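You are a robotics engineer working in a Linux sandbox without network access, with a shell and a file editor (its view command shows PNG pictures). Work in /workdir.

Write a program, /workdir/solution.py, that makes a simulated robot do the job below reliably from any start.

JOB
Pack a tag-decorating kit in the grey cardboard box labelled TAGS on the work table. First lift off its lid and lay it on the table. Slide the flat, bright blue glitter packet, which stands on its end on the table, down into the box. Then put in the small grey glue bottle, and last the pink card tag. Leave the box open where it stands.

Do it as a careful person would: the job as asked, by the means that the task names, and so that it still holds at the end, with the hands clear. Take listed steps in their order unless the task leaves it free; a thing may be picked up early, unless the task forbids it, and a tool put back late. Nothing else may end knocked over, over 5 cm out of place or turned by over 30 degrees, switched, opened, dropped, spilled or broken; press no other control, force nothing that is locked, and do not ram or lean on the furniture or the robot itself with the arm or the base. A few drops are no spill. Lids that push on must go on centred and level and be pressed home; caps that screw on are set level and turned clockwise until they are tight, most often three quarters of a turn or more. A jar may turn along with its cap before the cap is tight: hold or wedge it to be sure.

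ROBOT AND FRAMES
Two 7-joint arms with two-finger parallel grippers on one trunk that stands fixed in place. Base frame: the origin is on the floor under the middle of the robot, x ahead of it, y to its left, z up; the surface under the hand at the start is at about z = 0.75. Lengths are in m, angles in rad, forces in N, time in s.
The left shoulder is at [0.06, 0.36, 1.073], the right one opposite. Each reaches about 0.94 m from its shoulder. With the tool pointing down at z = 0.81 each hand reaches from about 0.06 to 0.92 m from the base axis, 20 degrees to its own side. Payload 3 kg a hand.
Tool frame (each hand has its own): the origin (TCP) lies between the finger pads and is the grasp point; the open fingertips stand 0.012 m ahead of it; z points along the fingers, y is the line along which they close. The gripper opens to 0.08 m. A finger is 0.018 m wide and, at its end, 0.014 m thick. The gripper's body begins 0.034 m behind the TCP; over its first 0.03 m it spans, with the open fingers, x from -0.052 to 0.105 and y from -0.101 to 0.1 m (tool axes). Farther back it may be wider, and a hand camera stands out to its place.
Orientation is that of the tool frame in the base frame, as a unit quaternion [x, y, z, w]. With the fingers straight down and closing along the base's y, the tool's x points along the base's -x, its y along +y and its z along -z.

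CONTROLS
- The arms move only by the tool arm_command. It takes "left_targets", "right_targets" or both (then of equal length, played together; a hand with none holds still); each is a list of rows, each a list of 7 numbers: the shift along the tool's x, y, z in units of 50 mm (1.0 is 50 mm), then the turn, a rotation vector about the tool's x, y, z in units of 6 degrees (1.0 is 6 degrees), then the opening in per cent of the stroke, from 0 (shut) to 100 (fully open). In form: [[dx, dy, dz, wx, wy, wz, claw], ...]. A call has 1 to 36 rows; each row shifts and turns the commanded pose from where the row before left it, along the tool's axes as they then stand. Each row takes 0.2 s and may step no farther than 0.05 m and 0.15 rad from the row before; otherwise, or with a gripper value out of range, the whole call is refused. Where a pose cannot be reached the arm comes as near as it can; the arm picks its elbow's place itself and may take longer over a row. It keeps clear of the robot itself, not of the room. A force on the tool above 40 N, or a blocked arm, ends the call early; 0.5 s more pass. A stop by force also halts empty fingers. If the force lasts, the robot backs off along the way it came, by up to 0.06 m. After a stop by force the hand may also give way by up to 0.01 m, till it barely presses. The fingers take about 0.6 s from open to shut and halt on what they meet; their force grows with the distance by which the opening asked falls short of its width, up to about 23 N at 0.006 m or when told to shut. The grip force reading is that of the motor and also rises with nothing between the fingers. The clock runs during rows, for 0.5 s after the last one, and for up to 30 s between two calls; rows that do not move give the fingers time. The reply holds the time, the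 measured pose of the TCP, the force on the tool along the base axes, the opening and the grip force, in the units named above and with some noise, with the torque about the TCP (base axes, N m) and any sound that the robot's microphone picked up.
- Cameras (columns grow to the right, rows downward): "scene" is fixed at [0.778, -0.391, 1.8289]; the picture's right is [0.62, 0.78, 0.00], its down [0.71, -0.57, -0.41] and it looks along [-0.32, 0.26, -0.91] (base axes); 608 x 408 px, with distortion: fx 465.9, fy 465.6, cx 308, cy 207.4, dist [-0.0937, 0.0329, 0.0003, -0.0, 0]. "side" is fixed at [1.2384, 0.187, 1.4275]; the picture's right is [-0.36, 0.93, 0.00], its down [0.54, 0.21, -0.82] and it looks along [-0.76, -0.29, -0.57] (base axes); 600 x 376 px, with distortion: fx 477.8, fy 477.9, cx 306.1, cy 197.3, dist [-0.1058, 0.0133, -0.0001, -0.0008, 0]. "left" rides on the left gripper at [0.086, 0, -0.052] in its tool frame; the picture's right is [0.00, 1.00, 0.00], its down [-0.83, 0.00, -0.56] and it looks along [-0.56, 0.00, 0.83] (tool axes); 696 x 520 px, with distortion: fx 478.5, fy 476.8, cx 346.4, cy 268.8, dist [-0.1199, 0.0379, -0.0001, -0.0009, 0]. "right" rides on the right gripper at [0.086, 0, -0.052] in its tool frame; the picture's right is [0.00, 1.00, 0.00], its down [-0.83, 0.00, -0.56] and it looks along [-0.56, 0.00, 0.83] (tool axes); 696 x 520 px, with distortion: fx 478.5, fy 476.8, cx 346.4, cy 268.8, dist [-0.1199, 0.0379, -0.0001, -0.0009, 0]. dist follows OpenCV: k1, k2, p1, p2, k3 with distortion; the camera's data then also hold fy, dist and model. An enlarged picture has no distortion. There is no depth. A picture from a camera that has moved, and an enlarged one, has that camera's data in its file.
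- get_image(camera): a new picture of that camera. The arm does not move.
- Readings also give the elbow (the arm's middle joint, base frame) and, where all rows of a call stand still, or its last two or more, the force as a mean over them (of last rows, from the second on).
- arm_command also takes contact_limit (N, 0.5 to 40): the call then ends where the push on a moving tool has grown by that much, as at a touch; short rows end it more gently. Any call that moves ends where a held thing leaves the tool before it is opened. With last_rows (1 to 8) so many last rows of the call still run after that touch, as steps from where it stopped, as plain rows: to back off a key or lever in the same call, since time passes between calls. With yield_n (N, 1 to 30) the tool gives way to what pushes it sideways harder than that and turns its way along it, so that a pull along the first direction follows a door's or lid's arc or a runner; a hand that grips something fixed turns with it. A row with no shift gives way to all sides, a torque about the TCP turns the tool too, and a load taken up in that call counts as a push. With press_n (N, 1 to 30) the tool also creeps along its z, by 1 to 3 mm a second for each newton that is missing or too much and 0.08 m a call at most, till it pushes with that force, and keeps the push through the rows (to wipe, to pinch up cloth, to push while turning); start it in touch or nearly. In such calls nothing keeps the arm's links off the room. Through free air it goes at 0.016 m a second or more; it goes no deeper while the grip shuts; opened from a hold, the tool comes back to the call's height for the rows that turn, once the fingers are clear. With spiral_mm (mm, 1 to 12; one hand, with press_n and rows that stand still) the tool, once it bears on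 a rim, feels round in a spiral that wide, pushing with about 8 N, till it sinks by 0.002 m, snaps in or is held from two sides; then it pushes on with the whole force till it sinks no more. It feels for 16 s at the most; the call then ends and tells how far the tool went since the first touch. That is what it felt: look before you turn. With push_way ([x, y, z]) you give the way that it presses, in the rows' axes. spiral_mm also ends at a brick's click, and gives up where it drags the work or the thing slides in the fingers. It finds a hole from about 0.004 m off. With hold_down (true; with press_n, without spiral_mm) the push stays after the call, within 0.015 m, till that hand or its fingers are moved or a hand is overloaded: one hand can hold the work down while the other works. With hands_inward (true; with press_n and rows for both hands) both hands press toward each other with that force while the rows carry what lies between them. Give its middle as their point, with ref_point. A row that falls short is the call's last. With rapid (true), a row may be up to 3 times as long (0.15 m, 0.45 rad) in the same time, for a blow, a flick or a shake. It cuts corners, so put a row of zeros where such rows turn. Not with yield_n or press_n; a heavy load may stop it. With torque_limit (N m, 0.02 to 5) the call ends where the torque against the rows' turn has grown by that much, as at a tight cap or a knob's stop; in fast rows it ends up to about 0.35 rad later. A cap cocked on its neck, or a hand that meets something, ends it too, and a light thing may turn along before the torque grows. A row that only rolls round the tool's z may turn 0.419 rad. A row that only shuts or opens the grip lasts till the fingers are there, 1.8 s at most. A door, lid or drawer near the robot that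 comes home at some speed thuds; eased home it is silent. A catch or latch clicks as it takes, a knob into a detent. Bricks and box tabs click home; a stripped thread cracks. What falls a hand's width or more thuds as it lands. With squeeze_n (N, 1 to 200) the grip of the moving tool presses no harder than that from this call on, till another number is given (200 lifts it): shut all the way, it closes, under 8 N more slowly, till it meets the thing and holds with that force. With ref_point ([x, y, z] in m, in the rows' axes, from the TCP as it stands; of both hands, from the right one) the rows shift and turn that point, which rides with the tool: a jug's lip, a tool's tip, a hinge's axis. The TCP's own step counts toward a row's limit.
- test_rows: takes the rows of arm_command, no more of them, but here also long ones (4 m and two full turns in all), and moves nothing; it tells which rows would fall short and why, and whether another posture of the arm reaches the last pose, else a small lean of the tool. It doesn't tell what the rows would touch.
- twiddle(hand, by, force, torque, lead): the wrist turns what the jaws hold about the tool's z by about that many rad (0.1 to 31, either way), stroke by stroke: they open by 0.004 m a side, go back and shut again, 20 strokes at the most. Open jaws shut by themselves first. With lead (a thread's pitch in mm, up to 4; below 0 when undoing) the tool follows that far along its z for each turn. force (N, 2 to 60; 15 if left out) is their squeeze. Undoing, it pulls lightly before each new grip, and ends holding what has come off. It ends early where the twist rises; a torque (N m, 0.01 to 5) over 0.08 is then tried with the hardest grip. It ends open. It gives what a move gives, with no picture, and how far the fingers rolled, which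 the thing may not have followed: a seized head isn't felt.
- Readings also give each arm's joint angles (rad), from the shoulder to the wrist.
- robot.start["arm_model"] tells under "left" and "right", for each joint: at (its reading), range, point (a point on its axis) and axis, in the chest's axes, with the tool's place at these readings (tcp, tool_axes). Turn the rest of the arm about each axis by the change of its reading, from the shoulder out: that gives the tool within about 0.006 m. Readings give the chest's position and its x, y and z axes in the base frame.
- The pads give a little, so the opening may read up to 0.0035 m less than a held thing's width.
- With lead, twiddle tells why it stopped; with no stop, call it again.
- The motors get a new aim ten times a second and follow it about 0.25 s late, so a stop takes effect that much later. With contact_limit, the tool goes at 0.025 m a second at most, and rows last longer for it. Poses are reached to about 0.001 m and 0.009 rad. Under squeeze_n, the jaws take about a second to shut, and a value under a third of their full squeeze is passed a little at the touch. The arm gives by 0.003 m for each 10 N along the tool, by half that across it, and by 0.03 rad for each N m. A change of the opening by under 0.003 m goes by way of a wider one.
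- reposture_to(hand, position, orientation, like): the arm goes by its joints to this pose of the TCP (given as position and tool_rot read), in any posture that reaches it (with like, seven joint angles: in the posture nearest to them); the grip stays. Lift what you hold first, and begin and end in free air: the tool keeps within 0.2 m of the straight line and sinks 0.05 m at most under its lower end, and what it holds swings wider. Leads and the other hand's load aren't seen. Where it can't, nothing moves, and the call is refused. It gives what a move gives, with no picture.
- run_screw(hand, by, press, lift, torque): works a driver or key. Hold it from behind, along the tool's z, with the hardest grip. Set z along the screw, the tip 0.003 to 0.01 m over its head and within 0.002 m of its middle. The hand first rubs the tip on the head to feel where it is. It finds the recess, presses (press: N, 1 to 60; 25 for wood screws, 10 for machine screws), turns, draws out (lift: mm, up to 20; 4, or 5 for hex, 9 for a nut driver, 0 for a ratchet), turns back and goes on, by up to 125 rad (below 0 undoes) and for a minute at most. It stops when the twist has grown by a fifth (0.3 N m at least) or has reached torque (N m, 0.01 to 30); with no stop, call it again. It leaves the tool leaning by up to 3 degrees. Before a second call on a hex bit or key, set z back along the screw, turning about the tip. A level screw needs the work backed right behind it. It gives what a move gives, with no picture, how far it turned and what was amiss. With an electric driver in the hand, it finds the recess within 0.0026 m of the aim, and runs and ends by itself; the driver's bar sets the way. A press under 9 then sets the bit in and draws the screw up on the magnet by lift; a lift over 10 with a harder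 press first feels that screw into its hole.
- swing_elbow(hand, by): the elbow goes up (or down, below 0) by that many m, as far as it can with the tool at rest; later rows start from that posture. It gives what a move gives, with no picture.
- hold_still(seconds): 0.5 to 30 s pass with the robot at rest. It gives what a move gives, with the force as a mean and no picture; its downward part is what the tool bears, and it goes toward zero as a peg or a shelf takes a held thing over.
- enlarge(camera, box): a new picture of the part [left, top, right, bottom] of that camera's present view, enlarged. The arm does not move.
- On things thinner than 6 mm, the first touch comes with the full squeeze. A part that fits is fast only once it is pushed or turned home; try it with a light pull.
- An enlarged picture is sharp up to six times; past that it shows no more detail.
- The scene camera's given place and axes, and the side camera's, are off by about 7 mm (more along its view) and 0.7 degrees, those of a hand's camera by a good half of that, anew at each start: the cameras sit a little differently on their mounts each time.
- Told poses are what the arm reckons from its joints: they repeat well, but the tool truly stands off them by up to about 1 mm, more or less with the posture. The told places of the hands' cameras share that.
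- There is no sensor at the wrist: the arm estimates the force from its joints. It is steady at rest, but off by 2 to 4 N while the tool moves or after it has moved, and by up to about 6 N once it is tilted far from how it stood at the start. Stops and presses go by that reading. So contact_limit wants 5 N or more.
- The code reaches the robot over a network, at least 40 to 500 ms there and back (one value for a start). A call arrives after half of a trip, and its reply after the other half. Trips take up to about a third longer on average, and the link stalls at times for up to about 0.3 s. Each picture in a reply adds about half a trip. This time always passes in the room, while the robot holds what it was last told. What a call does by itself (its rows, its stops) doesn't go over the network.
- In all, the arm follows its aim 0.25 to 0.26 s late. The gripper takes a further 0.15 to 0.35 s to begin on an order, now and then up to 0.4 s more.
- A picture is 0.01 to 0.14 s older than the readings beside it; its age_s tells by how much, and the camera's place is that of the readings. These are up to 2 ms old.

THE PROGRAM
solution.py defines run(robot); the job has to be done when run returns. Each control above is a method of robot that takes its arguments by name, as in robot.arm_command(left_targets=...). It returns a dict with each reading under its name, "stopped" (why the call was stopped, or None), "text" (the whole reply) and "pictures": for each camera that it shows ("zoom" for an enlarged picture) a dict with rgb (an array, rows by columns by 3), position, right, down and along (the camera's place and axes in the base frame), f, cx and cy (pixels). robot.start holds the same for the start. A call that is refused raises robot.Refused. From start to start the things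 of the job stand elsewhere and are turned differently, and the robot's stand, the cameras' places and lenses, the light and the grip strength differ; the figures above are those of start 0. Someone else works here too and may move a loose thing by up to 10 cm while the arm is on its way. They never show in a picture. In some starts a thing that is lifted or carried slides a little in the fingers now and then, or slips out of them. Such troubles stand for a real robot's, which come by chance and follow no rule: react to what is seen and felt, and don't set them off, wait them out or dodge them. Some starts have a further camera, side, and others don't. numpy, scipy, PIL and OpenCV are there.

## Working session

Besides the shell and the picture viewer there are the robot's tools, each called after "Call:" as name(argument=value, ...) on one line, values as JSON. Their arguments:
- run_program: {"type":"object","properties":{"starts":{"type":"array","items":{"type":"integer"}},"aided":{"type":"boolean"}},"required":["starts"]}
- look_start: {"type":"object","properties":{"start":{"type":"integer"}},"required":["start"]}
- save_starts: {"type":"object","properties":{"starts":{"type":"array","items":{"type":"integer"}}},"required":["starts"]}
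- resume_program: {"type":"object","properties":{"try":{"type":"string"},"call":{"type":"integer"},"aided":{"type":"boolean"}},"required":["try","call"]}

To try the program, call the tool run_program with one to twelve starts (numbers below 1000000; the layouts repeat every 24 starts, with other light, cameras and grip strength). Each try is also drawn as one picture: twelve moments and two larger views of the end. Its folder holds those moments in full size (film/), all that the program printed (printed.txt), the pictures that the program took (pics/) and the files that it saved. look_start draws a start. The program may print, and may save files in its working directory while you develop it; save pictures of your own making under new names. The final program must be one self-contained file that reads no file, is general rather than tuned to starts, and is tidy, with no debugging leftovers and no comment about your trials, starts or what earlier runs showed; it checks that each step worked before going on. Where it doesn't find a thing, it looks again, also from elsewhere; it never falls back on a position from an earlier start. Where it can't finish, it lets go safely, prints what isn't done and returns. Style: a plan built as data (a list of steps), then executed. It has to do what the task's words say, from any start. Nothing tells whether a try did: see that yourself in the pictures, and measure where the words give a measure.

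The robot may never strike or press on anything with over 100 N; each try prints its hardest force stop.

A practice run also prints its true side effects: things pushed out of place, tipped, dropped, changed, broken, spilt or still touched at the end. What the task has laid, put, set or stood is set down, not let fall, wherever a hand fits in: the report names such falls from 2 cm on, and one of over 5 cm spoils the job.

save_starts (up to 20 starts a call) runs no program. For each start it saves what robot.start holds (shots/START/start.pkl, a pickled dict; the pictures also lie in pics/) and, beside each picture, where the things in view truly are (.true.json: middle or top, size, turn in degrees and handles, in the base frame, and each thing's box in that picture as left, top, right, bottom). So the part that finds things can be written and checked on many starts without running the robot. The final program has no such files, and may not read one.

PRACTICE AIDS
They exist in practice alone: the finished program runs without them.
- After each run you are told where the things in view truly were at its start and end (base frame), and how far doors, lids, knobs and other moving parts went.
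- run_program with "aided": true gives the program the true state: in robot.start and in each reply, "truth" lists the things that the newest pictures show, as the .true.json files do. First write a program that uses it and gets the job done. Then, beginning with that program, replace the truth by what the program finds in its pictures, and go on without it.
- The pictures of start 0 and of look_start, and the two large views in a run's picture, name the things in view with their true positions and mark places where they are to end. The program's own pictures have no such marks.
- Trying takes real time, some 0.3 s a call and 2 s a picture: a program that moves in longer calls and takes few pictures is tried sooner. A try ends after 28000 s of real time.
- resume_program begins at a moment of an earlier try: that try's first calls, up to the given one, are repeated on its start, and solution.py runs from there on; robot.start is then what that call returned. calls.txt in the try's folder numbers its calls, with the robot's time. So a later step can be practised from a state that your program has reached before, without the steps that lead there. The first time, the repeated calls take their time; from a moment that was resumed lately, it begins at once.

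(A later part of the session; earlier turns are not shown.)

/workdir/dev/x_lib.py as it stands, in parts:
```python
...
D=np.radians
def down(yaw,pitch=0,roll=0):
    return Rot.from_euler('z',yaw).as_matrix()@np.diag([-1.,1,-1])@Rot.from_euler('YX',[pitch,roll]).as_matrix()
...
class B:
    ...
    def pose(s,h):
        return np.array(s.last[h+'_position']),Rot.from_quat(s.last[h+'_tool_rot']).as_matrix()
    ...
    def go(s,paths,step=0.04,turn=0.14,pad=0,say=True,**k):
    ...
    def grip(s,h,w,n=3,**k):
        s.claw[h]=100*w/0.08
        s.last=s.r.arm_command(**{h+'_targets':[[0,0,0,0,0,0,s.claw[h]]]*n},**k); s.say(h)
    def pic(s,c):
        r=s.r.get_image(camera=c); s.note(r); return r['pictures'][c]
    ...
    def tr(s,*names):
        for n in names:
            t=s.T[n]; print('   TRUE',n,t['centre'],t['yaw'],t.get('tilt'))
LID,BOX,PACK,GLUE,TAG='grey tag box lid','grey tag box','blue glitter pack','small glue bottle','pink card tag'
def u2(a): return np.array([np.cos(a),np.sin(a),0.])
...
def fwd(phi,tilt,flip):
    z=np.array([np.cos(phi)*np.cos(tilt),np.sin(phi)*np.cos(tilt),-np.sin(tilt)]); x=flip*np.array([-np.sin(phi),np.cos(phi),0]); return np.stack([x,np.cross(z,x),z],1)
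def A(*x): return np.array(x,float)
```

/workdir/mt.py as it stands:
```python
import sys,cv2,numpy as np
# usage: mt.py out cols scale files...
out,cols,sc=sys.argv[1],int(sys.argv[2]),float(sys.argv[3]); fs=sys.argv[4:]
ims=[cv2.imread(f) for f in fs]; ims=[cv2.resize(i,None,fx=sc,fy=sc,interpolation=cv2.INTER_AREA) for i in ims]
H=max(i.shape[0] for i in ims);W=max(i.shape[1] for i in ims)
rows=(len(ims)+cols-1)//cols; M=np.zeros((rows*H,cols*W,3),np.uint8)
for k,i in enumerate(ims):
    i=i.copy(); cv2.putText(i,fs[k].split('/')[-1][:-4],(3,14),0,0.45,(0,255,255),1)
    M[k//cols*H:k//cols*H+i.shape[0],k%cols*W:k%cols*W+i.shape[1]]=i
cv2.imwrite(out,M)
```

Call:
run_program(starts=[3], aided=true)

```text
start 3: the program ran to its end; ended at 65 s after 50 calls; force stops 2, the hardest at 40 N; side effects: none; picture: runs/006_start3/film.png
truly, at the start (base frame, m): grey tag box lid middle [0.509, -0.17, 0.882], turned -39.0 degrees; work table top [0.83, -0.05, 0.75], turned -90.0 degrees; blue glitter pack middle [0.604, -0.345, 0.806], turned -166.0 degrees; small glue bottle middle [0.472, -0.026, 0.792], turned 91.0 degrees; pink card tag middle [0.47, 0.144, 0.75], turned -84.0 degrees; grey tag box middle [0.509, -0.17, 0.82], turned -39.0 degrees
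truly, at the end (base frame, m): grey tag box lid middle [0.509, -0.17, 0.882], turned -39.0 degrees; work table top [0.83, -0.05, 0.75], turned -90.0 degrees; blue glitter pack middle [0.604, -0.345, 0.806], turned -166.0 degrees; small glue bottle middle [0.472, -0.026, 0.792], turned 91.0 degrees; pink card tag middle [0.584, 0.305, 0.75], turned -87.0 degrees; bone folder middle [0.76, 0.351, 0.756], turned -82.0 degrees; wooden paste brush middle [0.75, 0.16, 0.758], turned -88.0 degrees; rubber stamp middle [0.705, 0.545, 0.789], turned -90.0 degrees; paste dish middle [0.83, 0.24, 0.762], turned -90.0 degrees; ink pad middle [0.85, 0.39, 0.76], turned -87.0 degrees; grey cover board middle [0.845, 0.1, 0.754], turned -87.0 degrees; index card middle [0.685, 0.65, 0.75], turned -90.0 degrees; ink pad lid middle [0.935, 0.395, 0.757], turned -94.0 degrees; grey tag box middle [0.509, -0.17, 0.82], turned -39.0 degrees; red flat brush middle [0.764, -0.06, 0.758], turned -86.0 degrees; journal front cover middle [0.858, 0.674, 0.767], turned to 88.7 degrees (shut 90.0, open 0.0)
truly, parts that move: journal front cover turns from 90 (shut) to 0 (open) degrees: 88.7 at the start, 88.7 to 88.7 on the way, 88.7 at the end; journal back cover turns from 90 (shut) to 180 (open) degrees: 89.7 at the start, 89.7 to 89.7 on the way, 89.7 at the end
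 op 10 F 5 step 0.005 asked (0, 0.06, 0) 0 got [0.003 0.031 0.   ] 0.0
t=22.4 left [0.5502 0.2259 0.7625] err None F [-3.3, -0.2, 9.4] op 0.0081 0.2 q [ 0.21  0.5   0.05  2.33 -0.08  0.31  0.51]  
t=24.1 left [0.5514 0.2853 0.7625] err (array([ 0.4, -0.7,  0. ]), array([-0.2, -0.1, -0.2])) F [0.0, -6.9, 9.2] op 0.0078 0.1 q [ 0.09  0.49  0.05  2.37 -0.07  0.29  0.39]  
>>> op 10 F 10 step 0.015 asked (0, 0.06, 0) 0 got [0.004 0.045 0.   ] 1.0000000000000013
t=29.3 left [0.554  0.2723 0.7625] err None F [-1.3, 0.2, 3.2] op 0.0081 0.0 q [ 0.12  0.49  0.04  2.35 -0.07  0.3   0.44]  
t=30.9 left [0.5553 0.211  0.7627] err (array([ 0.3, -0. ,  0.2]), array([ 0.2,  0.1, -0.1])) F [-1.8, 0.0, 2.6] op 0.0081 0.0 q [ 0.24  0.52  0.04  2.3  -0.07  0.33  0.55]  
>>> op 10 F 3 step 0.015 asked (0, -0.06, 0) 0 got [ 0.002 -0.021  0.   ] 0.9999999999999998
t=36.4 left [0.5573 0.2499 0.7624] err None F [-4.1, -0.2, 14.4] op 0.0083 0.4 q [ 0.17  0.51  0.04  2.33 -0.05  0.31  0.48]  
t=39.6 left [0.5584 0.3065 0.7624] err (array([ 1.4, -3.5,  0. ]), array([-0.1, -0. , -0.3])) F [0.0, -6.7, 16.1] op 0.0083 0.6 q [ 0.06  0.49  0.04  2.35 -0.05  0.3   0.36]  
>>> op 10 F 15 step 0.005 asked (0, 0.06, 0) 0 got [0.002 0.054 0.   ] 0.0
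t=45.2 left [0.5573 0.3071 0.7626] err None F [-2.4, -0.4, 7.2] op 0.02 0.0 q [ 0.07  0.49  0.03  2.35 -0.05  0.3   0.37]  
t=48.3 left [0.5591 0.3045 0.7625] err (array([ 0.1,  0.5, -0.1]), array([ 0.2, -0.2, -0.1])) F [-2.7, -0.8, 9.4] op 0.0202 0.3 q [ 0.24  0.5  -0.1   2.35  0.16  0.3   0.92]  
>>> op 25 F 8 step 0.005 asked (0, 0, 0) 40 got [ 0.002 -0.005  0.   ] 4.999999999999999
t=54.1 left [0.5608 0.299  0.7627] err (array([-0.2,  0. ,  1.2]), array([ 0. , -0.2, -0.2])) F [-0.5, -0.7, 2.5] op 0.0202 0.4 q [ 0.13  0.5  -0.01  2.34  0.01  0.3   0.43]  
t=56.0 left [0.5601 0.2394 0.7625] err (array([-0.9,  0.4,  1. ]), array([ 0.2, -0.1, -0.1])) F [-0.7, 0.9, 6.5] op 0.0204 1.2 q [ 0.25  0.51 -0.01  2.31  0.    0.32  0.55]  
>>> op 25 F -1.5 step 0.01 asked (0, -0.06, 0) 0 got [ 0.    -0.038  0.   ] 1.0000000000000013
t=61.2 left [0.5614 0.2608 0.7626] err (array([ 0.4, -0.2,  2.6]), array([ 0.2, -0.1, -0.2])) F [-4.2, 1.2, 8.0] op 0.0199 0.0 q [ 0.22  0.51 -0.02  2.32  0.01  0.31  0.52]  
t=63.7 left [0.5912 0.3204 0.7627] err (array([ 0.2, -0.6,  2.7]), array([ 0. ,  0. , -0.3])) F [-2.0, -3.6, 9.9] op 0.0202 0.1 q [-0.03  0.55  0.08  2.24 -0.12  0.36 -0.04]  
>>> op 25 F -3 step 0.01 asked (0.03, 0.06, 0) -30 got [0.023 0.044 0.   ] -16.0
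```

```bash
cd /workdir; head -8 runs/006_start3/printed.txt | cut -c1-330; grep -i stop runs/006_start3/calls.txt | head; head -20 runs/006_start3/calls.txt; python3 mt.py pics/a.png 3 0.5 $(ls runs/006_start3/pics/*.png | grep -v 000_)
```

```text
t=7.1 left [0.4697 0.1444 0.7621] err None F [-1.9, -0.1, 7.9] op 0.008 0.1 q [ 0.4   0.44  0.07  2.48 -0.12  0.23  0.68]  
t=8.4 left [0.4944 0.1445 0.7621] err (array([-35.6,   0.5,   0. ]), array([0.1, 0.1, 0.1])) F [-1.2, 0.0, 3.7] op 0.0078 0.0 q [ 0.37  0.47  0.07  2.4  -0.12  0.27  0.65] stopped in row 4 (left hand): the force on the tool passed its limit at 40 N (the readings are from after the stop); the commanded pose is now the measured on
>>> op 10 F 5 step 0.015 asked (0.06, 0, 0) 0 got [0.078 0.051 0.   ] 4.999999999999999
t=13.9 left [0.5479 0.1941 0.7626] err None F [-0.8, -1.5, 3.8] op 0.0081 0.0 q [ 0.27  0.52  0.04  2.3  -0.08  0.32  0.57]  
t=17.1 left [0.5488 0.2548 0.7625] err (array([ 0.8, -0.2, -0.1]), array([ 0. ,  0. , -0.1])) F [-0.7, -3.1, 4.2] op 0.0083 1.1 q [ 0.16  0.49  0.04  2.36 -0.07  0.29  0.45]  
>>> op 10 F 5 step 0.005 asked (0, 0.06, 0) 0 got [0.003 0.031 0.   ] 0.0
t=22.4 left [0.5502 0.2259 0.7625] err None F [-3.3, -0.2, 9.4] op 0.0081 0.2 q [ 0.21  0.5   0.05  2.33 -0.08  0.31  0.51]  
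t=24.1 left [0.5514 0.2853 0.7625] err (array([ 0.4, -0.7,  0. ]), array([-0.2, -0.1, -0.2])) F [0.0, -6.9, 9.2] op 0.0078 0.1 q [ 0.09  0.49  0.05  2.37 -0.07  0.29  0.39]  
1 2.2 s arm_command
2 2.3 s get_image
3 4.2 s arm_command
4 5.7 s arm_command
5 7.1 s arm_command
6 8.4 s arm_command
7 9.4 s arm_command
8 9.5 s get_image
9 11.0 s arm_command
10 12.5 s arm_command
11 13.9 s arm_command
12 17.1 s arm_command
13 18.1 s arm_command
14 18.3 s get_image
15 19.6 s arm_command
16 21.0 s arm_command
17 22.4 s arm_command
18 24.1 s arm_command
19 25.1 s arm_command
20 25.2 s get_image
```

View /workdir/pics/a.png

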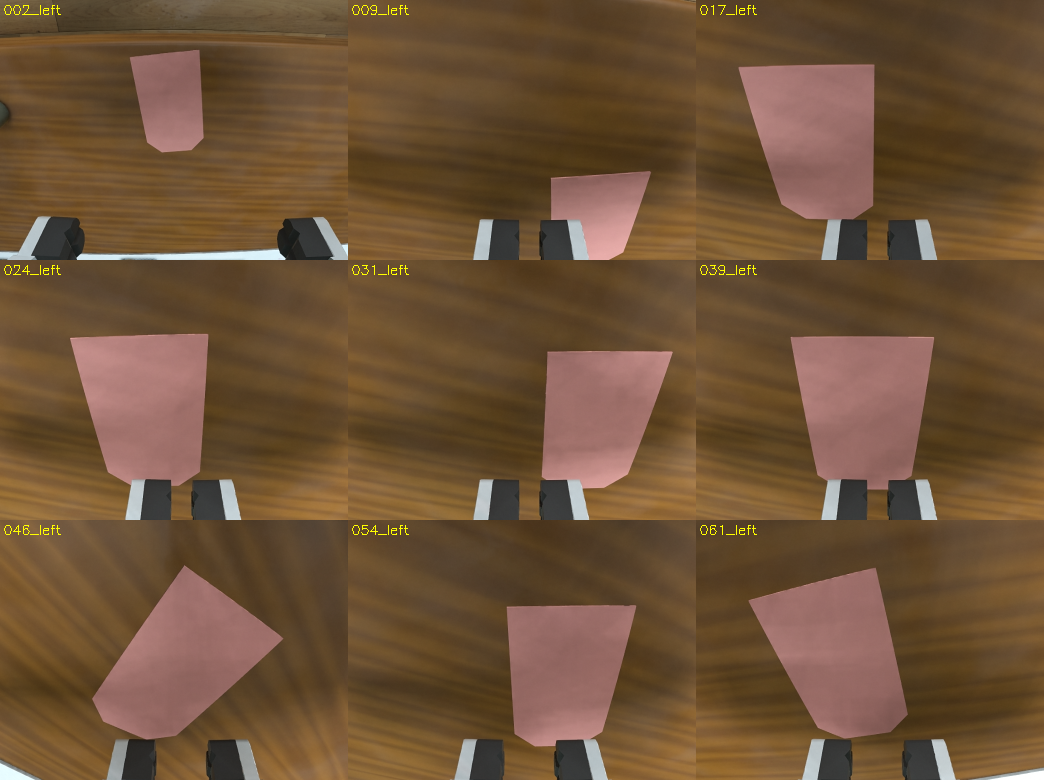

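```bash
cd /workdir; cat > dev/e3.py <<'E'
def run(robot):
    b=B(robot); h='left'
    def tag():
        b.pic(h); t=b.T[TAG]; return A(*t['centre']),D(t['yaw']+90)
    b.go({h:[(A(0.45,0.15,0.9),down(0))]},say=False)
    c,a=tag()
    b.go({h:[(A(0.47,0.145,0.775),down(0))]},say=False)
    c,a=tag()
    for op,F,step,d,da,pitch,roll in [(0,15,0.015,(0,0.06,0),0,0,0),(0,15,0.015,(-0.04,0,0),0,0,0),(30,15,0.015,(0.05,0,0),0,0,0),(30,15,0.01,(0,0,0),40,0,0),(30,20,0.01,(0,0,0),-40,0,0),
         (30,6,0.01,(0,-0.05,0),0,15,0),(30,6,0.01,(-0.04,0,0),0,15,0),(30,6,0.01,(0.04,0,0),0,15,0),(30,6,0.01,(0,0,0),40,15,0),(30,6,0.01,(0,0.05,0),0,-5,0),(30,6,0.01,(0,0,0),-40,-5,0),(0,6,0.01,(0,-0.05,0),0,0,10),(0,6,0.002,(0,0.04,0),0,0,0)]:
        b.claw[h]=op; p=c.copy(); p[2]=0.751; y=(a+np.pi/2)%np.pi-np.pi/2
        R=lambda y: down(y,D(pitch),D(roll))
        p=p-R(y)@A(0.009*np.sign(pitch),0,0.012)
        b.go({h:[(p+Z*0.012,R(y))]},pad=2,say=False)
        b.go({h:[(p-Z*0.004,R(y))]},contact_limit=5,say=False)
        z=b.pose(h)[0][2]; p[2]=z
        pw=[float(x) for x in R(y).T@-Z]
        b.last=robot.arm_command(left_targets=[[0,0,0,0,0,0,op]]*4,press_n=F,push_way=pw)
        p[2]=b.pose(h)[0][2]
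        b.go({h:[(p+A(*d),R(y+D(da)))]},step=step,turn=0.06,press_n=F,push_way=pw,say=False); f=b.last[h+'_ft_force']; st=b.last['stopped']; got=b.pose(h)[0]-p
        b.go({h:[(b.pose(h)[0]+Z*0.03,b.pose(h)[1])]},say=False)
        c2,a2=tag(); print('>>> op',op,'F',F,'step',step,'pitch',pitch,'roll',roll,'hand',got[:2],da,'got',(c2-c)[:2],round(np.degrees(a2-a)),f,st and st[:80]); c,a=c2,a2
E
cat dev/x_lib.py dev/e3.py > solution.py
```

```text
(no output)
```

Call:
run_program(starts=[3], aided=true)

```text
start 3: the program ran to its end; ended at 103 s after 82 calls; force stops 0; side effects: none; picture: runs/007_start3/film.png
truly, at the start (base frame, m): grey tag box lid middle [0.509, -0.17, 0.882], turned -39.0 degrees; work table top [0.83, -0.05, 0.75], turned -90.0 degrees; blue glitter pack middle [0.604, -0.345, 0.806], turned -166.0 degrees; small glue bottle middle [0.472, -0.026, 0.792], turned 91.0 degrees; pink card tag middle [0.47, 0.144, 0.75], turned -84.0 degrees; grey tag box middle [0.509, -0.17, 0.82], turned -39.0 degrees
truly, at the end (base frame, m): grey tag box lid middle [0.509, -0.17, 0.882], turned -39.0 degrees; work table top [0.83, -0.05, 0.75], turned -90.0 degrees; blue glitter pack middle [0.604, -0.345, 0.806], turned -166.0 degrees; small glue bottle middle [0.472, -0.026, 0.792], turned 91.0 degrees; pink card tag middle [0.496, 0.186, 0.75], turned -87.0 degrees; wooden paste brush middle [0.75, 0.16, 0.758], turned -88.0 degrees; bone folder middle [0.76, 0.351, 0.756], turned -82.0 degrees; paste dish middle [0.83, 0.24, 0.762], turned -90.0 degrees; grey tag box middle [0.509, -0.17, 0.82], turned -39.0 degrees; grey cover board middle [0.845, 0.1, 0.754], turned -87.0 degrees; red flat brush middle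 [0.764, -0.06, 0.758], turned -86.0 degrees; ink pad middle [0.85, 0.39, 0.76], turned -87.0 degrees; rubber stamp middle [0.705, 0.545, 0.789], turned -90.0 degrees; blue glued book block middle [0.553, 0.61, 0.786], turned 3.0 degrees; rust glued book block middle [0.55, 0.61, 0.762], turned 0.0 degrees; cream cover board middle [0.852, -0.063, 0.754], turned -87.0 degrees
truly, parts that move: left table drawer slides from 0 (shut) to 320 (open) mm: 0 at the start, 0 to 0 on the way, 0 at the end
>>> op 0 F 15 step 0.015 pitch 0 roll 0 hand [0.0014 0.0565] 0 got [0.002 0.051] 0 [-2.9, -4.9, 13.6] None
>>> op 0 F 15 step 0.015 pitch 0 roll 0 hand [-0.0359 -0.0005] 0 got [-0.03  -0.004] -1 [3.8, 0.1, 12.6] None
>>> op 30 F 15 step 0.015 pitch 0 roll 0 hand [ 0.0487 -0.0001] 0 got [ 0.049 -0.001] 1 [-6.2, -0.1, 14.3] None
>>> op 30 F 15 step 0.01 pitch 0 roll 0 hand [0.0025 0.0002] 40 got [-0.001 -0.004] 6 [3.0, 0.0, 14.9] None
>>> op 30 F 20 step 0.01 pitch 0 roll 0 hand [ 0.0006 -0.0015] -40 got [0.003 0.   ] -4 [-3.0, -5.0, 18.5] None
>>> op 30 F 6 step 0.01 pitch 15 roll 0 hand [ 0.     -0.0505] 0 got [ 0.002 -0.038] -2 [-0.5, 1.3, 7.3] None
>>> op 30 F 6 step 0.01 pitch 15 roll 0 hand [-0.0396  0.0006] 0 got [-0.031  0.001] -2 [2.4, -1.9, 4.5] None
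>>> op 30 F 6 step 0.01 pitch 15 roll 0 hand [ 0.0397 -0.0001] 0 got [ 0.03  -0.001] 1 [-3.5, -2.3, 4.8] None
>>> op 30 F 6 step 0.01 pitch 15 roll 0 hand [ 0.0008 -0.0002] 40 got [-0.003 -0.001] 4 [0.1, -2.2, 6.0] None
>>> op 30 F 6 step 0.01 pitch -5 roll 0 hand [0.0006 0.0493] 0 got [0.002 0.038] -3 [-0.1, -2.9, 6.2] None
>>> op 30 F 6 step 0.01 pitch -5 roll 0 hand [-0.     0.001] -40 got [0.001 0.002] -4 [-1.0, -0.5, 4.7] None
>>> op 0 F 6 step 0.01 pitch 0 roll 10 hand [-0.     -0.0505] 0 got [ 0.002 -0.04 ] 0 [0.0, -0.9, 2.6] None
>>> op 0 F 6 step 0.002 pitch 0 roll 0 hand [-0.0004  0.0402] 0 got [0.    0.039] 1 [-0.5, -2.7, 5.2] None
```

```bash
cd /workdir; ls runs/006_start3/film; python3 mt.py pics/a.png 3 0.7 $(ls runs/006_start3/film/*.png | head -3)
```

```text
00_0s.png
01_6s.png
02_11s.png
03_17s.png
04_22s.png
05_28s.png
06_40s.png
07_45s.png
08_51s.png
09_57s.png
10_64s.png
11_65s.png
```

View /workdir/pics/a.png

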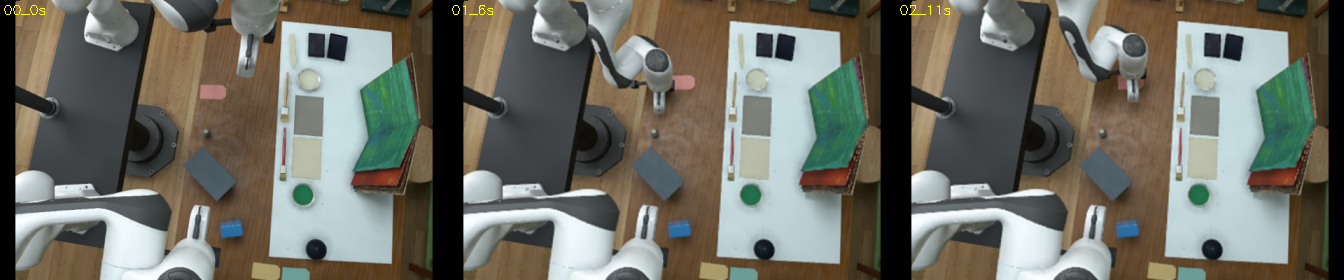

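```bash
cd /workdir; cat > dev/e3.py <<'E'
def run(robot):
    b=B(robot); h='left'
    def tag(h='left'):
        b.pic(h); t=b.T[TAG]; return A(*t['centre']),D(t['yaw']+90)
    b.go({h:[(A(0.45,0.15,0.9),down(0))]},say=False)
    b.go({h:[(A(0.47,0.145,0.785),down(0))]},say=False)
    c,a=tag()
    for op,F,step,turn,d,da,rel in [(85,10,0.005,0.04,(0.06,0,0),0,90),(85,10,0.005,0.04,(0,0,0),40,90),(85,10,0.005,0.12,(0,0,0),-40,90),(85,10,0.005,0.04,(0.0,0.08,0),40,90),(70,10,0.005,0.04,(0,0,0),-40,90),(70,10,0.01,0.04,(0,-0.1,0),0,90),(20,10,0.005,0.04,None,0,90)]:
        b.claw[h]=op; p=c.copy(); p[2]=0.751; y=(a+np.pi/2)%np.pi-np.pi/2-D(rel)
        if d is None: d=A(0.425,0.12,0.75)-c; p=p+0.012*u2(a)*np.sign(np.cos(a))
        R=lambda y: down(y)
        p=p-R(y)@A(0,0,0.012)
        b.go({h:[(p+Z*0.012,R(y))]},pad=2,say=False)
        b.go({h:[(p-Z*0.004,R(y))]},contact_limit=5,say=False)
        z=b.pose(h)[0][2]; p[2]=z
        b.last=robot.arm_command(left_targets=[[0,0,0,0,0,0,op]]*4,press_n=F)
        p[2]=b.pose(h)[0][2]
        b.go({h:[(p+A(*d),R(y+D(da)))]},step=step,turn=turn,press_n=F,say=False); f=b.last[h+'_ft_force']; st=b.last['stopped']; got=b.pose(h)[0]-p
        b.go({h:[(b.pose(h)[0]+Z*0.03,b.pose(h)[1])]},say=False)
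        c2,a2=tag(); print('>>> op',op,'F',F,'step',step,turn,'hand',got[:2],da,'got',(c2-c)[:2],round(np.degrees(a2-a)),f,st and st[:80]); c,a=c2,a2
    b.tr(TAG)
    b.go({'left':[(A(0.435,0.12,0.95),down(0)),(A(0.5,0.5,1.05),down(0))]})
    R=fwd(0,D(30),-1); b.claw['right']=40
    b.go({'right':[(A(0.45,0.0,1.05),down(D(90))),(A(0.36,0.12,0.92),R)]})
    b.go({'right':[(A(0.34,c[1],0.80),R),(A(0.34,c[1],0.757),R)]})
    tag('right'); b.tr(TAG)
E
cat dev/x_lib.py dev/e3.py > solution.py
```

```text
(no output)
```

Call:
run_program(starts=[3], aided=true)

```text
start 3: the program ran to its end; ended at 77 s after 49 calls; force stops 0; side effects: none; picture: runs/008_start3/film.png
truly, at the start (base frame, m): grey tag box lid middle [0.509, -0.17, 0.882], turned -39.0 degrees; work table top [0.83, -0.05, 0.75], turned -90.0 degrees; blue glitter pack middle [0.604, -0.345, 0.806], turned -166.0 degrees; small glue bottle middle [0.472, -0.026, 0.792], turned 91.0 degrees; pink card tag middle [0.47, 0.144, 0.75], turned -84.0 degrees; grey tag box middle [0.509, -0.17, 0.82], turned -39.0 degrees
truly, at the end (base frame, m): grey tag box lid middle [0.509, -0.17, 0.882], turned -39.0 degrees; work table top [0.83, -0.05, 0.75], turned -90.0 degrees; blue glitter pack middle [0.604, -0.345, 0.806], turned -166.0 degrees; small glue bottle middle [0.472, -0.026, 0.792], turned 91.0 degrees; pink card tag middle [0.439, 0.121, 0.75], turned -61.0 degrees; blue glued book block middle [0.553, 0.61, 0.786], turned 3.0 degrees; rust glued book block middle [0.55, 0.61, 0.762], turned 0.0 degrees; grey tag box middle [0.509, -0.17, 0.82], turned -39.0 degrees; rubber stamp middle [0.705, 0.545, 0.789], turned -90.0 degrees; left table drawer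 middle [0.628, 0.3, 0.658], slid to 0.0 (shut 0.0, open 0.32); index card middle [0.685, 0.65, 0.75], turned -90.0 degrees; wooden paste brush middle [0.75, 0.16, 0.758], turned -88.0 degrees; bone folder middle [0.76, 0.351, 0.756], turned -82.0 degrees
truly, parts that move: left table drawer slides from 0 (shut) to 320 (open) mm: 0 at the start, 0 to 0 on the way, 0 at the end
>>> op 85 F 10 step 0.005 0.04 hand [ 0.0594 -0.0002] 0 got [ 0.05  -0.001] 0 [-3.5, -0.9, 10.7] None
>>> op 85 F 10 step 0.005 0.04 hand [ 0.0008 -0.0003] 40 got [ 0.002 -0.002] 37 [0.1, -1.1, 8.5] None
>>> op 85 F 10 step 0.005 0.12 hand [0.0004 0.    ] -40 got [-0.001  0.007] -23 [0.0, -2.5, 11.3] None
>>> op 85 F 10 step 0.005 0.04 hand [0.     0.0788] 40 got [0.001 0.072] 35 [-0.1, -5.3, 10.2] None
>>> op 70 F 10 step 0.005 0.04 hand [ 0.0013 -0.0005] -40 got [-0.002  0.005] -25 [-2.2, -0.4, 10.5] None
>>> op 70 F 10 step 0.01 0.04 hand [ 0.0001 -0.1001] 0 got [ 0.005 -0.084] -2 [-1.1, 2.1, 8.1] None
>>> op 20 F 10 step 0.005 0.04 hand [-0.0988 -0.0208] 0 got [-0.086 -0.02 ] 1 [3.3, 0.4, 8.1] None
   TRUE pink card tag [0.439, 0.121, 0.75] -61.0 0
t=70.7 left [0.4989 0.5012 1.0467] err (array([-1.1,  1.2, -3.3]), array([-0.1,  0.2,  0. ])) F [-0.2, -1.7, 1.1] op 0.016 0.1 q [-0.15 -0.23 -0.16  2.39 -0.04  0.98 -0.28]  
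t=75.4 right [0.36   0.1204 0.9208] err (array([0. , 0.4, 0.8]), array([ 0.4, -0.2, -0.2])) F [-1.7, -1.8, -0.1] op 0.0318 0.1 q [ 0.77  0.31  0.47  2.26 -1.61  1.07  0.88]  
t=77.3 right [0.3403 0.1211 0.7571] err (array([0.3, 0.1, 0.1]), array([ 0.2, -0.1, -0.1])) F [-2.9, -0.3, -1.6] op 0.0318 0.2 q [ 0.89  0.73  0.39  2.13 -1.81  1.19  1.15]  
   TRUE pink card tag [0.439, 0.121, 0.75] -61.0 0
```

```bash
cd /workdir; cat > dev/e3.py <<'E'
def run(robot):
    b=B(robot); h='left'
    def tag(h='left'):
        b.pic(h); t=b.T[TAG]; return A(*t['centre']),D(t['yaw']+90)
    b.go({h:[(A(0.45,0.15,0.9),down(0))]},say=False)
    b.go({h:[(A(0.47,0.145,0.785),down(0))]},say=False)
    c,a=tag()
    for op,F,step,turn,d,da,rel in [(20,10,0.003,0.04,None,0,0)]*2:
        b.claw[h]=op; p=c.copy(); p[2]=0.751; y=(a+np.pi/2)%np.pi-np.pi/2-D(rel)
        if d is None: d=A(0.425,0.14,0.75)-c; p=p+0.012*u2(a)*np.sign(np.cos(a))
        R=lambda y: down(y)
        p=p-R(y)@A(0,0,0.012)
        b.go({h:[(p+Z*0.012,R(y))]},pad=2,say=False)
        b.go({h:[(p-Z*0.004,R(y))]},contact_limit=5,say=False)
        z=b.pose(h)[0][2]; p[2]=z
        b.last=robot.arm_command(left_targets=[[0,0,0,0,0,0,op]]*4,press_n=F)
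        p[2]=b.pose(h)[0][2]
        b.go({h:[(p+A(*d),R(y+D(da)))]},step=step,turn=turn,press_n=F,say=False); f=b.last[h+'_ft_force']; st=b.last['stopped']; got=b.pose(h)[0]-p
        b.go({h:[(b.pose(h)[0]+Z*0.03,b.pose(h)[1])]},say=False)
        c2,a2=tag(); print('>>> op',op,'F',F,'step',step,turn,'hand',got[:2],da,'got',(c2-c)[:2],round(np.degrees(a2-a)),f,st and st[:80]); c,a=c2,a2
    b.tr(TAG); a=(a+np.pi/2)%np.pi-np.pi/2
    b.go({'left':[(A(0.435,0.12,0.95),down(0)),(A(0.5,0.5,1.05),down(0))]})
    R=fwd(a,D(30),-1); b.claw['right']=40; h='right'
    e=c-0.05*u2(a); g=e+0.003*R[:,2]
    b.go({h:[(A(0.45,0.0,1.05),down(D(90))),(g-0.03*u2(a)+0.15*Z,R)]})
    b.go({h:[(g-0.03*u2(a),R)]},step=0.02)
    b.go({h:[(g,R)]},step=0.01,pad=1)
    tag(h); b.tr(TAG)
    b.grip(h,0,n=2,squeeze_n=4)
    tag(h); b.tr(TAG)
    for dz in (0.01,0.025,0.05,0.09):
        b.go({h:[(g+Z*dz+u2(a)*0.05*dz,R)]},step=0.005,pad=1); tag(h); b.tr(TAG)
    b.grip(h,0,n=2,squeeze_n=200)
    b.go({h:[(g+Z*0.25,R),(A(0.45,0.1,1.05),down(D(90)))]},turn=0.1); tag(h); b.tr(TAG)
E
cat dev/x_lib.py dev/e3.py > solution.py
```

```text
(no output)
```

Call:
run_program(starts=[3], aided=true)

```text
start 3: the program ran to its end; ended at 48 s after 33 calls; force stops 0; side effects: tag pink is still touched; picture: runs/009_start3/film.png
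truly, at the start (base frame, m): grey tag box lid middle [0.509, -0.17, 0.882], turned -39.0 degrees; work table top [0.83, -0.05, 0.75], turned -90.0 degrees; blue glitter pack middle [0.604, -0.345, 0.806], turned -166.0 degrees; small glue bottle middle [0.472, -0.026, 0.792], turned 91.0 degrees; pink card tag middle [0.47, 0.144, 0.75], turned -84.0 degrees; grey tag box middle [0.509, -0.17, 0.82], turned -39.0 degrees
truly, at the end (base frame, m): grey tag box lid middle [0.509, -0.17, 0.882], turned -39.0 degrees; work table top [0.83, -0.05, 0.75], turned -90.0 degrees; blue glitter pack middle [0.604, -0.345, 0.806], turned -166.0 degrees; small glue bottle middle [0.472, -0.026, 0.792], turned 91.0 degrees; pink card tag middle [0.45, 0.099, 0.998], turned -90.0 degrees; blue glued book block middle [0.553, 0.61, 0.786], turned 3.0 degrees; rust glued book block middle [0.55, 0.61, 0.762], turned 0.0 degrees; rubber stamp middle [0.705, 0.545, 0.789], turned -90.0 degrees; grey tag box middle [0.509, -0.17, 0.82], turned -39.0 degrees; index card middle [0.685, 0.65, 0.75], turned -90.0 degrees; bone folder middle [0.76, 0.351, 0.756], turned -82.0 degrees; wooden paste brush middle [0.75, 0.16, 0.758], turned -88.0 degrees
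truly, parts that move: left table drawer slides from 0 (shut) to 320 (open) mm: 0 at the start, 0 to 0 on the way, 0 at the end
  0.0002] 0 got [0. 0.] 0 [1.6, -1.3, 9.7] None
   TRUE pink card tag [0.429, 0.139, 0.75] -84.0 0
t=22.4 left [0.5009 0.5001 1.0471] err (array([ 0.9,  0.1, -2.9]), array([ 0.1,  0.5, -0.2])) F [-0.6, -1.9, -1.7] op 0.0162 0.0 q [ 0.05 -0.24 -0.34  2.38 -0.1   0.99 -0.23]  
t=27.0 right [0.3518 0.1311 0.8991] err (array([-0.2,  0.2,  0.6]), array([ 0.3, -0.2, -0.1])) F [-2.3, -1.7, 1.8] op 0.0325 0.0 q [ 0.8   0.35  0.44  2.27 -1.72  1.02  0.92]  
t=29.2 right [0.3521 0.1313 0.749 ] err (array([0.1, 0.4, 0.5]), array([ 0.2,  0.1, -0.1])) F [-3.5, 0.2, -0.9] op 0.0325 0.1 q [ 0.88  0.75  0.36  2.12 -1.93  1.13  1.14]  
t=30.8 right [0.3824 0.1345 0.7492] err (array([0.5, 0.5, 0.7]), array([0.2, 0.1, 0. ])) F [-4.7, -1.3, -0.4] op 0.0325 0.1 q [ 0.85  0.76  0.33  2.07 -1.97  1.09  1.11]  
   TRUE pink card tag [0.429, 0.139, 0.75] -84.0 0
t=33.6 right [0.3823 0.1348 0.7498] err None F [-3.9, -1.3, 2.3] op 0.0099 3.3 q [ 0.85  0.76  0.33  2.07 -1.96  1.09  1.11]  
   TRUE pink card tag [0.429, 0.138, 0.753] -85.0 9
t=35.0 right [0.3842 0.1336 0.7556] err (array([ 1.8, -0.5, -2.9]), array([ 0.2, -0.2, -0.1])) F [-2.8, -1.2, 1.1] op 0.0063 13.6 q [ 0.85  0.74  0.33  2.08 -1.96  1.09  1.11] stopped in row 4 (right hand): the held thing left the tool; the commanded pose is now the measured one 
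   TRUE pink card tag [0.432, 0.138, 0.752] -84.0 2
t=36.9 right [0.3828 0.1342 0.7733] err (array([-0.3,  0. , -0.2]), array([ 0. , -0.1, -0.1])) F [-2.4, -1.0, -0.8] op 0.0041 0.4 q [ 0.84  0.7   0.34  2.1  -1.94  1.08  1.08] stopped in row 5 (right hand): the held thing left the tool; the commanded pose is now the measured one 
   TRUE pink card tag [0.432, 0.138, 0.76] -84.0 12
t=39.6 right [0.3837 0.1342 0.7981] err (array([-0.6, -0.1, -0.4]), array([ 0. , -0.1, -0.1])) F [-2.2, -2.1, 0.5] op 0.0 37.5 q [ 0.83  0.64  0.36  2.13 -1.91  1.06  1.05]  
   TRUE pink card tag [0.429, 0.138, 0.774] -84.0 28
t=42.4 right [0.3868 0.1345 0.8379] err (array([ 0.5, -0. , -0.6]), array([-0.1,  0.2, -0. ])) F [-2.8, -1.7, -1.4] op 0.0 37.3 q [ 0.8   0.53  0.37  2.17 -1.86  1.02  0.99]  
   TRUE pink card tag [0.432, 0.138, 0.812] -84.0 30
t=43.6 right [0.3867 0.1345 0.8378] err None F [-2.5, -1.7, -1.4] op 0.0 37.2 q [ 0.8   0.53  0.37  2.17 -1.86  1.02  0.99]  
t=47.5 right [0.4505 0.1005 1.0503] err (array([0.5, 0.5, 0.3]), array([0. , 0. , 0.2])) F [-2.3, -1.4, -1.0] op 0.0 36.8 q [ 0.45  0.2   0.45  1.88 -0.1   1.08 -0.64]  
   TRUE pink card tag [0.45, 0.099, 0.999] -90.0 90
```

```bash
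cd /workdir; cat > dev/e4.py <<'E'
def run(robot):
    b=B(robot); h='right'
    b.pic(h); robot.enlarge(camera=h,box=[230,150,480,330])
    box=A(0.635,0.015,0.89); ua=D(84)
    b.claw[h]=100
    p=A(0.571,-0.33,0.861); R=down(D(94))
    b.go({h:[(p+Z*0.15,R),(p+Z*0.04,R)]}); b.pic(h); b.tr(PACK)
    b.go({h:[(p-Z*0.006,R)]},step=0.02,contact_limit=8)
    b.grip(h,0,n=1); b.pic(h); b.tr(PACK)
    b.go({h:[(p+Z*0.17,R)]}); b.pic(h); b.tr(PACK)
    R=down(ua-np.pi/2); q=box-0.021*u2(ua)
    b.go({h:[(q+Z*0.14,R),(q+Z*0.115,R)]},pad=1); b.pic(h); b.tr(PACK,BOX)
    b.go({h:[(q-Z*0.031,R)]},contact_limit=6); b.pic(h); b.tr(PACK,BOX)
    b.grip(h,0.045,n=1); b.tr(PACK,BOX)
    b.go({h:[(q+Z*0.1,R)]},step=0.02); b.pic(h); b.tr(PACK,BOX)
    p=A(0.441,-0.199,0.835); R=down(0); b.claw[h]=60
    b.go({h:[(p+Z*0.15,R),(p+Z*0.03,R)]}); b.pic(h); b.tr(GLUE)
    robot.enlarge(camera=h,box=[200,120,500,440])
    b.go({h:[(p+Z*0.002,R)]},step=0.02,contact_limit=8)
    b.grip(h,0,n=1); b.pic(h); b.tr(GLUE); w=b.last[h+'_opening']
    b.go({h:[(p+Z*0.17,R)]})
    R=down(ua-np.pi/2); q=box+0.033*u2(ua)+0.018*u2(ua+np.pi/2)
    b.go({h:[(q+Z*0.14,R),(q+Z*0.1,R)]},pad=1); b.pic(h); b.tr(GLUE,BOX)
    b.go({h:[(q-Z*0.04,R)]},contact_limit=6); b.pic(h); b.tr(GLUE,BOX)
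    b.grip(h,w+0.005,n=1)
    b.go({h:[(q+Z*0.08,R)]},step=0.02); b.pic(h); b.tr(GLUE,PACK,BOX)
    b.go({h:[(box+Z*0.08+A(0.07,0,0),down(0,D(34)))]},step=0.02); b.pic(h); b.tr(GLUE,PACK,BOX)
E
cat dev/x_lib.py dev/e4.py > solution.py
```

```text
(no output)
```

Call:
resume_program(try="004_start2", call=25, aided=true)

```text
start 2: the program ran to its end; ended at 105 s after 32 calls; force stops 0; side effects: none; picture: runs/010_start2/film.png
truly, at the start (base frame, m): grey tag box lid middle [0.635, 0.015, 0.882], turned -96.0 degrees; work table top [0.83, -0.1, 0.75], turned -90.0 degrees; blue glitter pack middle [0.571, -0.33, 0.806], turned -86.0 degrees; small glue bottle middle [0.441, -0.199, 0.792], turned -150.0 degrees; pink card tag middle [0.491, 0.068, 0.75], turned -52.0 degrees; grey tag box middle [0.635, 0.015, 0.82], turned -96.0 degrees
truly, at the end (base frame, m): grey tag box lid middle [0.521, 0.315, 0.761], turned -96.0 degrees; work table top [0.83, -0.1, 0.75], turned -90.0 degrees; blue glitter pack middle [0.632, -0.004, 0.81], turned 174.0 degrees; grey box top [0.635, 0.015, 0.754], turned -96.0 degrees; small glue bottle middle [0.619, 0.051, 0.796], turned -157.0 degrees; pink card tag middle [0.491, 0.068, 0.75], turned -52.0 degrees; grey tag box middle [0.635, 0.015, 0.82], turned -96.0 degrees; wooden paste brush middle [0.75, 0.11, 0.758], turned -88.0 degrees; grey cover board middle [0.845, 0.05, 0.754], turned -87.0 degrees; red flat brush middle [0.764, -0.11, 0.758], turned -86.0 degrees; paste dish middle [0.83, 0.19, 0.762], turned -90.0 degrees; cream cover board middle [0.852, -0.113, 0.754], turned -87.0 degrees; white mount board middle [0.957, -0.016, 0.751], turned -87.0 degrees; bone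 folder middle [0.76, 0.301, 0.756], turned -82.0 degrees; blue glued book block middle [0.554, 0.562, 0.786], turned 2.0 degrees; left table drawer middle [0.628, 0.25, 0.658], slid to 0.0 (shut 0.0, open 0.32)
truly, parts that move: left table drawer slides from 0 (shut) to 320 (open) mm: 0 at the start, 0 to 0 on the way, 0 at the end
 F [-0.4, -0.7, 0.1] op 0.0448 0.1 q [ 0.5   0.46  0.06  1.65 -0.04  1.04  0.68]  
   TRUE blue glitter pack [0.633, -0.005, 0.81] 174.0 0
   TRUE grey tag box [0.635, 0.015, 0.82] -96.0 0
t=79.0 right [ 0.4416 -0.2006  0.8654] err (array([ 0.6, -1.6,  0.4]), array([-0.1,  0.1,  0.3])) F [-1.0, -0.4, 1.4] op 0.0479 0.0 q [ 0.38  0.03  0.01  2.68 -0.    0.44  0.39]  
   TRUE small glue bottle [0.441, -0.199, 0.792] -150.0 0
t=82.4 right [ 0.4421 -0.1998  0.8363] err (array([ 1.1, -0.8, -0.7]), array([-0.1,  0.1,  0.3])) F [0.2, 0.6, 1.6] op 0.0479 0.0 q [ 0.38  0.12  0.01  2.68 -0.01  0.35  0.4 ]  
t=84.5 right [ 0.4421 -0.1998  0.8364] err None F [-0.1, 0.4, 1.0] op 0.0146 29.8 q [ 0.38  0.12  0.01  2.68 -0.01  0.35  0.4 ]  
   TRUE small glue bottle [0.441, -0.2, 0.793] -150.0 0
t=87.1 right [ 0.4413 -0.1997  1.0044] err (array([ 0.3, -0.7, -0.6]), array([-0.1,  0.1,  0.3])) F [-1.0, 0.5, -1.4] op 0.0146 30.5 q [ 0.38 -0.31  0.02  2.59  0.01  0.87  0.39]  
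t=90.3 right [0.6201 0.0502 0.989 ] err (array([-0.4,  0.5, -1. ]), array([-0.2,  0.1,  0.6])) F [-0.6, 0.1, -0.1] op 0.0146 30.2 q [ 0.55  0.52  0.1   1.54 -0.06  1.08  0.76]  
   TRUE small glue bottle [0.619, 0.05, 0.945] -156.0 0
   TRUE grey tag box [0.635, 0.015, 0.82] -96.0 0
t=97.7 right [0.6208 0.0506 0.8565] err (array([0.3, 0.9, 6.5]), array([-0.1,  0. ,  0.6])) F [0.5, -1.1, 0.2] op 0.0146 29.9 q [ 0.56  0.71  0.09  1.6  -0.08  0.84  0.77] stopped in row 4 (right hand): the force on the tool changed by as much as was asked; the commanded pose now lies on the row's line, as far along as the tool got 
   TRUE small glue bottle [0.62, 0.051, 0.812] -156.0 0
   TRUE grey tag box [0.635, 0.015, 0.82] -96.0 0
t=99.7 right [0.6205 0.0503 0.8564] err None F [1.0, -1.0, -0.9] op 0.0196 0.0 q [ 0.56  0.7   0.08  1.6  -0.07  0.84  0.78]  
t=101.9 right [0.6198 0.0494 0.9692] err (array([-0.7, -0.3, -0.8]), array([0. , 0. , 0.2])) F [0.7, -0.1, 0.7] op 0.0196 0.1 q [ 0.56  0.54  0.09  1.57 -0.06  1.03  0.77]  
   TRUE small glue bottle [0.619, 0.051, 0.796] -157.0 0
   TRUE blue glitter pack [0.632, -0.004, 0.81] 174.0 0
   TRUE grey tag box [0.635, 0.015, 0.82] -96.0 0
t=104.4 right [0.6745 0.0267 0.9689] err (array([-30.5,  11.7,  -1.1]), array([ -0.7, -12.3,  -1.8])) F [0.8, -0.4, 0.4] op 0.0196 0.1 q [0.45 1.08 0.14 0.61 0.07 1.78 0.58]  
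   TRUE small glue bottle [0.619, 0.051, 0.796] -157.0 0
   TRUE blue glitter pack [0.632, -0.004, 0.81] 174.0 0
   TRUE grey tag box [0.635, 0.015, 0.82] -96.0 0
```

```bash
cd /workdir; head -20 runs/010_start2/printed.txt | cut -c1-200;  python3 mt.py pics/a.png 4 0.62 $(ls runs/010_start2/pics/*.png | grep -v 000_ | tail -16 | sed -n '2p;3p;4p;6p;7p;9p;10p;11p;13p;14p;15p;16p')
```

```text
t=50.0 right [ 0.573  -0.3301  0.9008] err (array([ 2. , -0.1, -0.2]), array([-0.1, -0.1,  0.3])) F [-0.3, 0.9, 1.1] op 0.08 0.1 q [ 0.09  0.17 -0.03  2.35  0.    0.62 -1.59]  
   TRUE blue glitter pack [0.571, -0.33, 0.806] -86.0 0
t=53.5 right [ 0.573  -0.33    0.8548] err (array([ 2. ,  0. , -0.2]), array([-0.1, -0.1,  0.2])) F [-0.4, 0.0, 1.9] op 0.08 0.0 q [ 0.08  0.27 -0.02  2.35  0.01  0.51 -1.59]  
t=55.8 right [ 0.573  -0.33    0.8549] err None F [0.1, 0.1, 1.1] op 0.0397 30.1 q [ 0.08  0.27 -0.02  2.35  0.01  0.51 -1.59]  
   TRUE blue glitter pack [0.572, -0.33, 0.806] -86.0 1
t=58.6 right [ 0.5719 -0.3297  1.0314] err (array([0.9, 0.3, 0.4]), array([-0.1, -0.1,  0.2])) F [-0.5, 0.5, -0.5] op 0.0397 29.6 q [ 0.08 -0.06 -0.02  2.25 -0.    0.95 -1.58]  
   TRUE blue glitter pack [0.572, -0.33, 0.982] -86.0 1
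t=63.2 right [ 0.6326 -0.005   1.0043] err (array([-0.2,  0.9, -0.7]), array([ 0.1, -0.1,  0.8])) F [0.8, -0.3, -0.9] op 0.0397 29.9 q [ 0.5   0.44  0.06  1.64 -0.03  1.06  0.66]  
   TRUE blue glitter pack [0.633, -0.004, 0.955] 174.0 1
   TRUE grey tag box [0.635, 0.015, 0.82] -96.0 0
t=70.7 right [ 0.6325 -0.0051  0.8591] err (array([-0.3,  0.8,  0.1]), array([ 0.1, -0.1,  0.3])) F [-0.8, -0.9, 1.8] op 0.0397 30.2 q [ 0.51  0.64  0.05  1.71 -0.04  0.79  0.68]  
   TRUE blue glitter pack [0.633, -0.005, 0.81] 174.0 1
   TRUE grey tag box [0.635, 0.015, 0.82] -96.0 0
t=73.0 right [ 0.6325 -0.0058  0.8578] err None F [-0.9, 0.0, 2.3] op 0.0448 0.1 q [ 0.51  0.64  0.05  1.71 -0.05  0.8   0.68]  
   TRUE blue glitter pack [0.633, -0.005, 0.81] 174.0 1
   TRUE grey tag box [0.635, 0.015, 0.82] -96.0 0
t=75.3 right [ 0.6321 -0.0057  0.9893] err (array([-0.7,  0.2, -0.7]), array([-0.3,  0. ,  0.3])) F [-0.4, -0.7, 0.1] op 0.0448 0.1 q [ 0.5   0.46  0.06  1.65 -0.04  1.04  0.68]  
   TRUE blue glitter pack [0.633, -0.005, 0.81] 174.0 0
   TRUE grey tag box [0.635, 0.015, 0.82] -96.0 0
t=79.0 right [ 0.4416 -0.2006  0.8654] err (array([ 0.6, -1.6,  0.4]), array([-0.1,  0.1,  0.3])) F [-1.0, -0.4, 1.4] op 0.0479 0.0 q [ 0.38  0.03  0.01  2.68 -0.    0.44  0.39]  
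```

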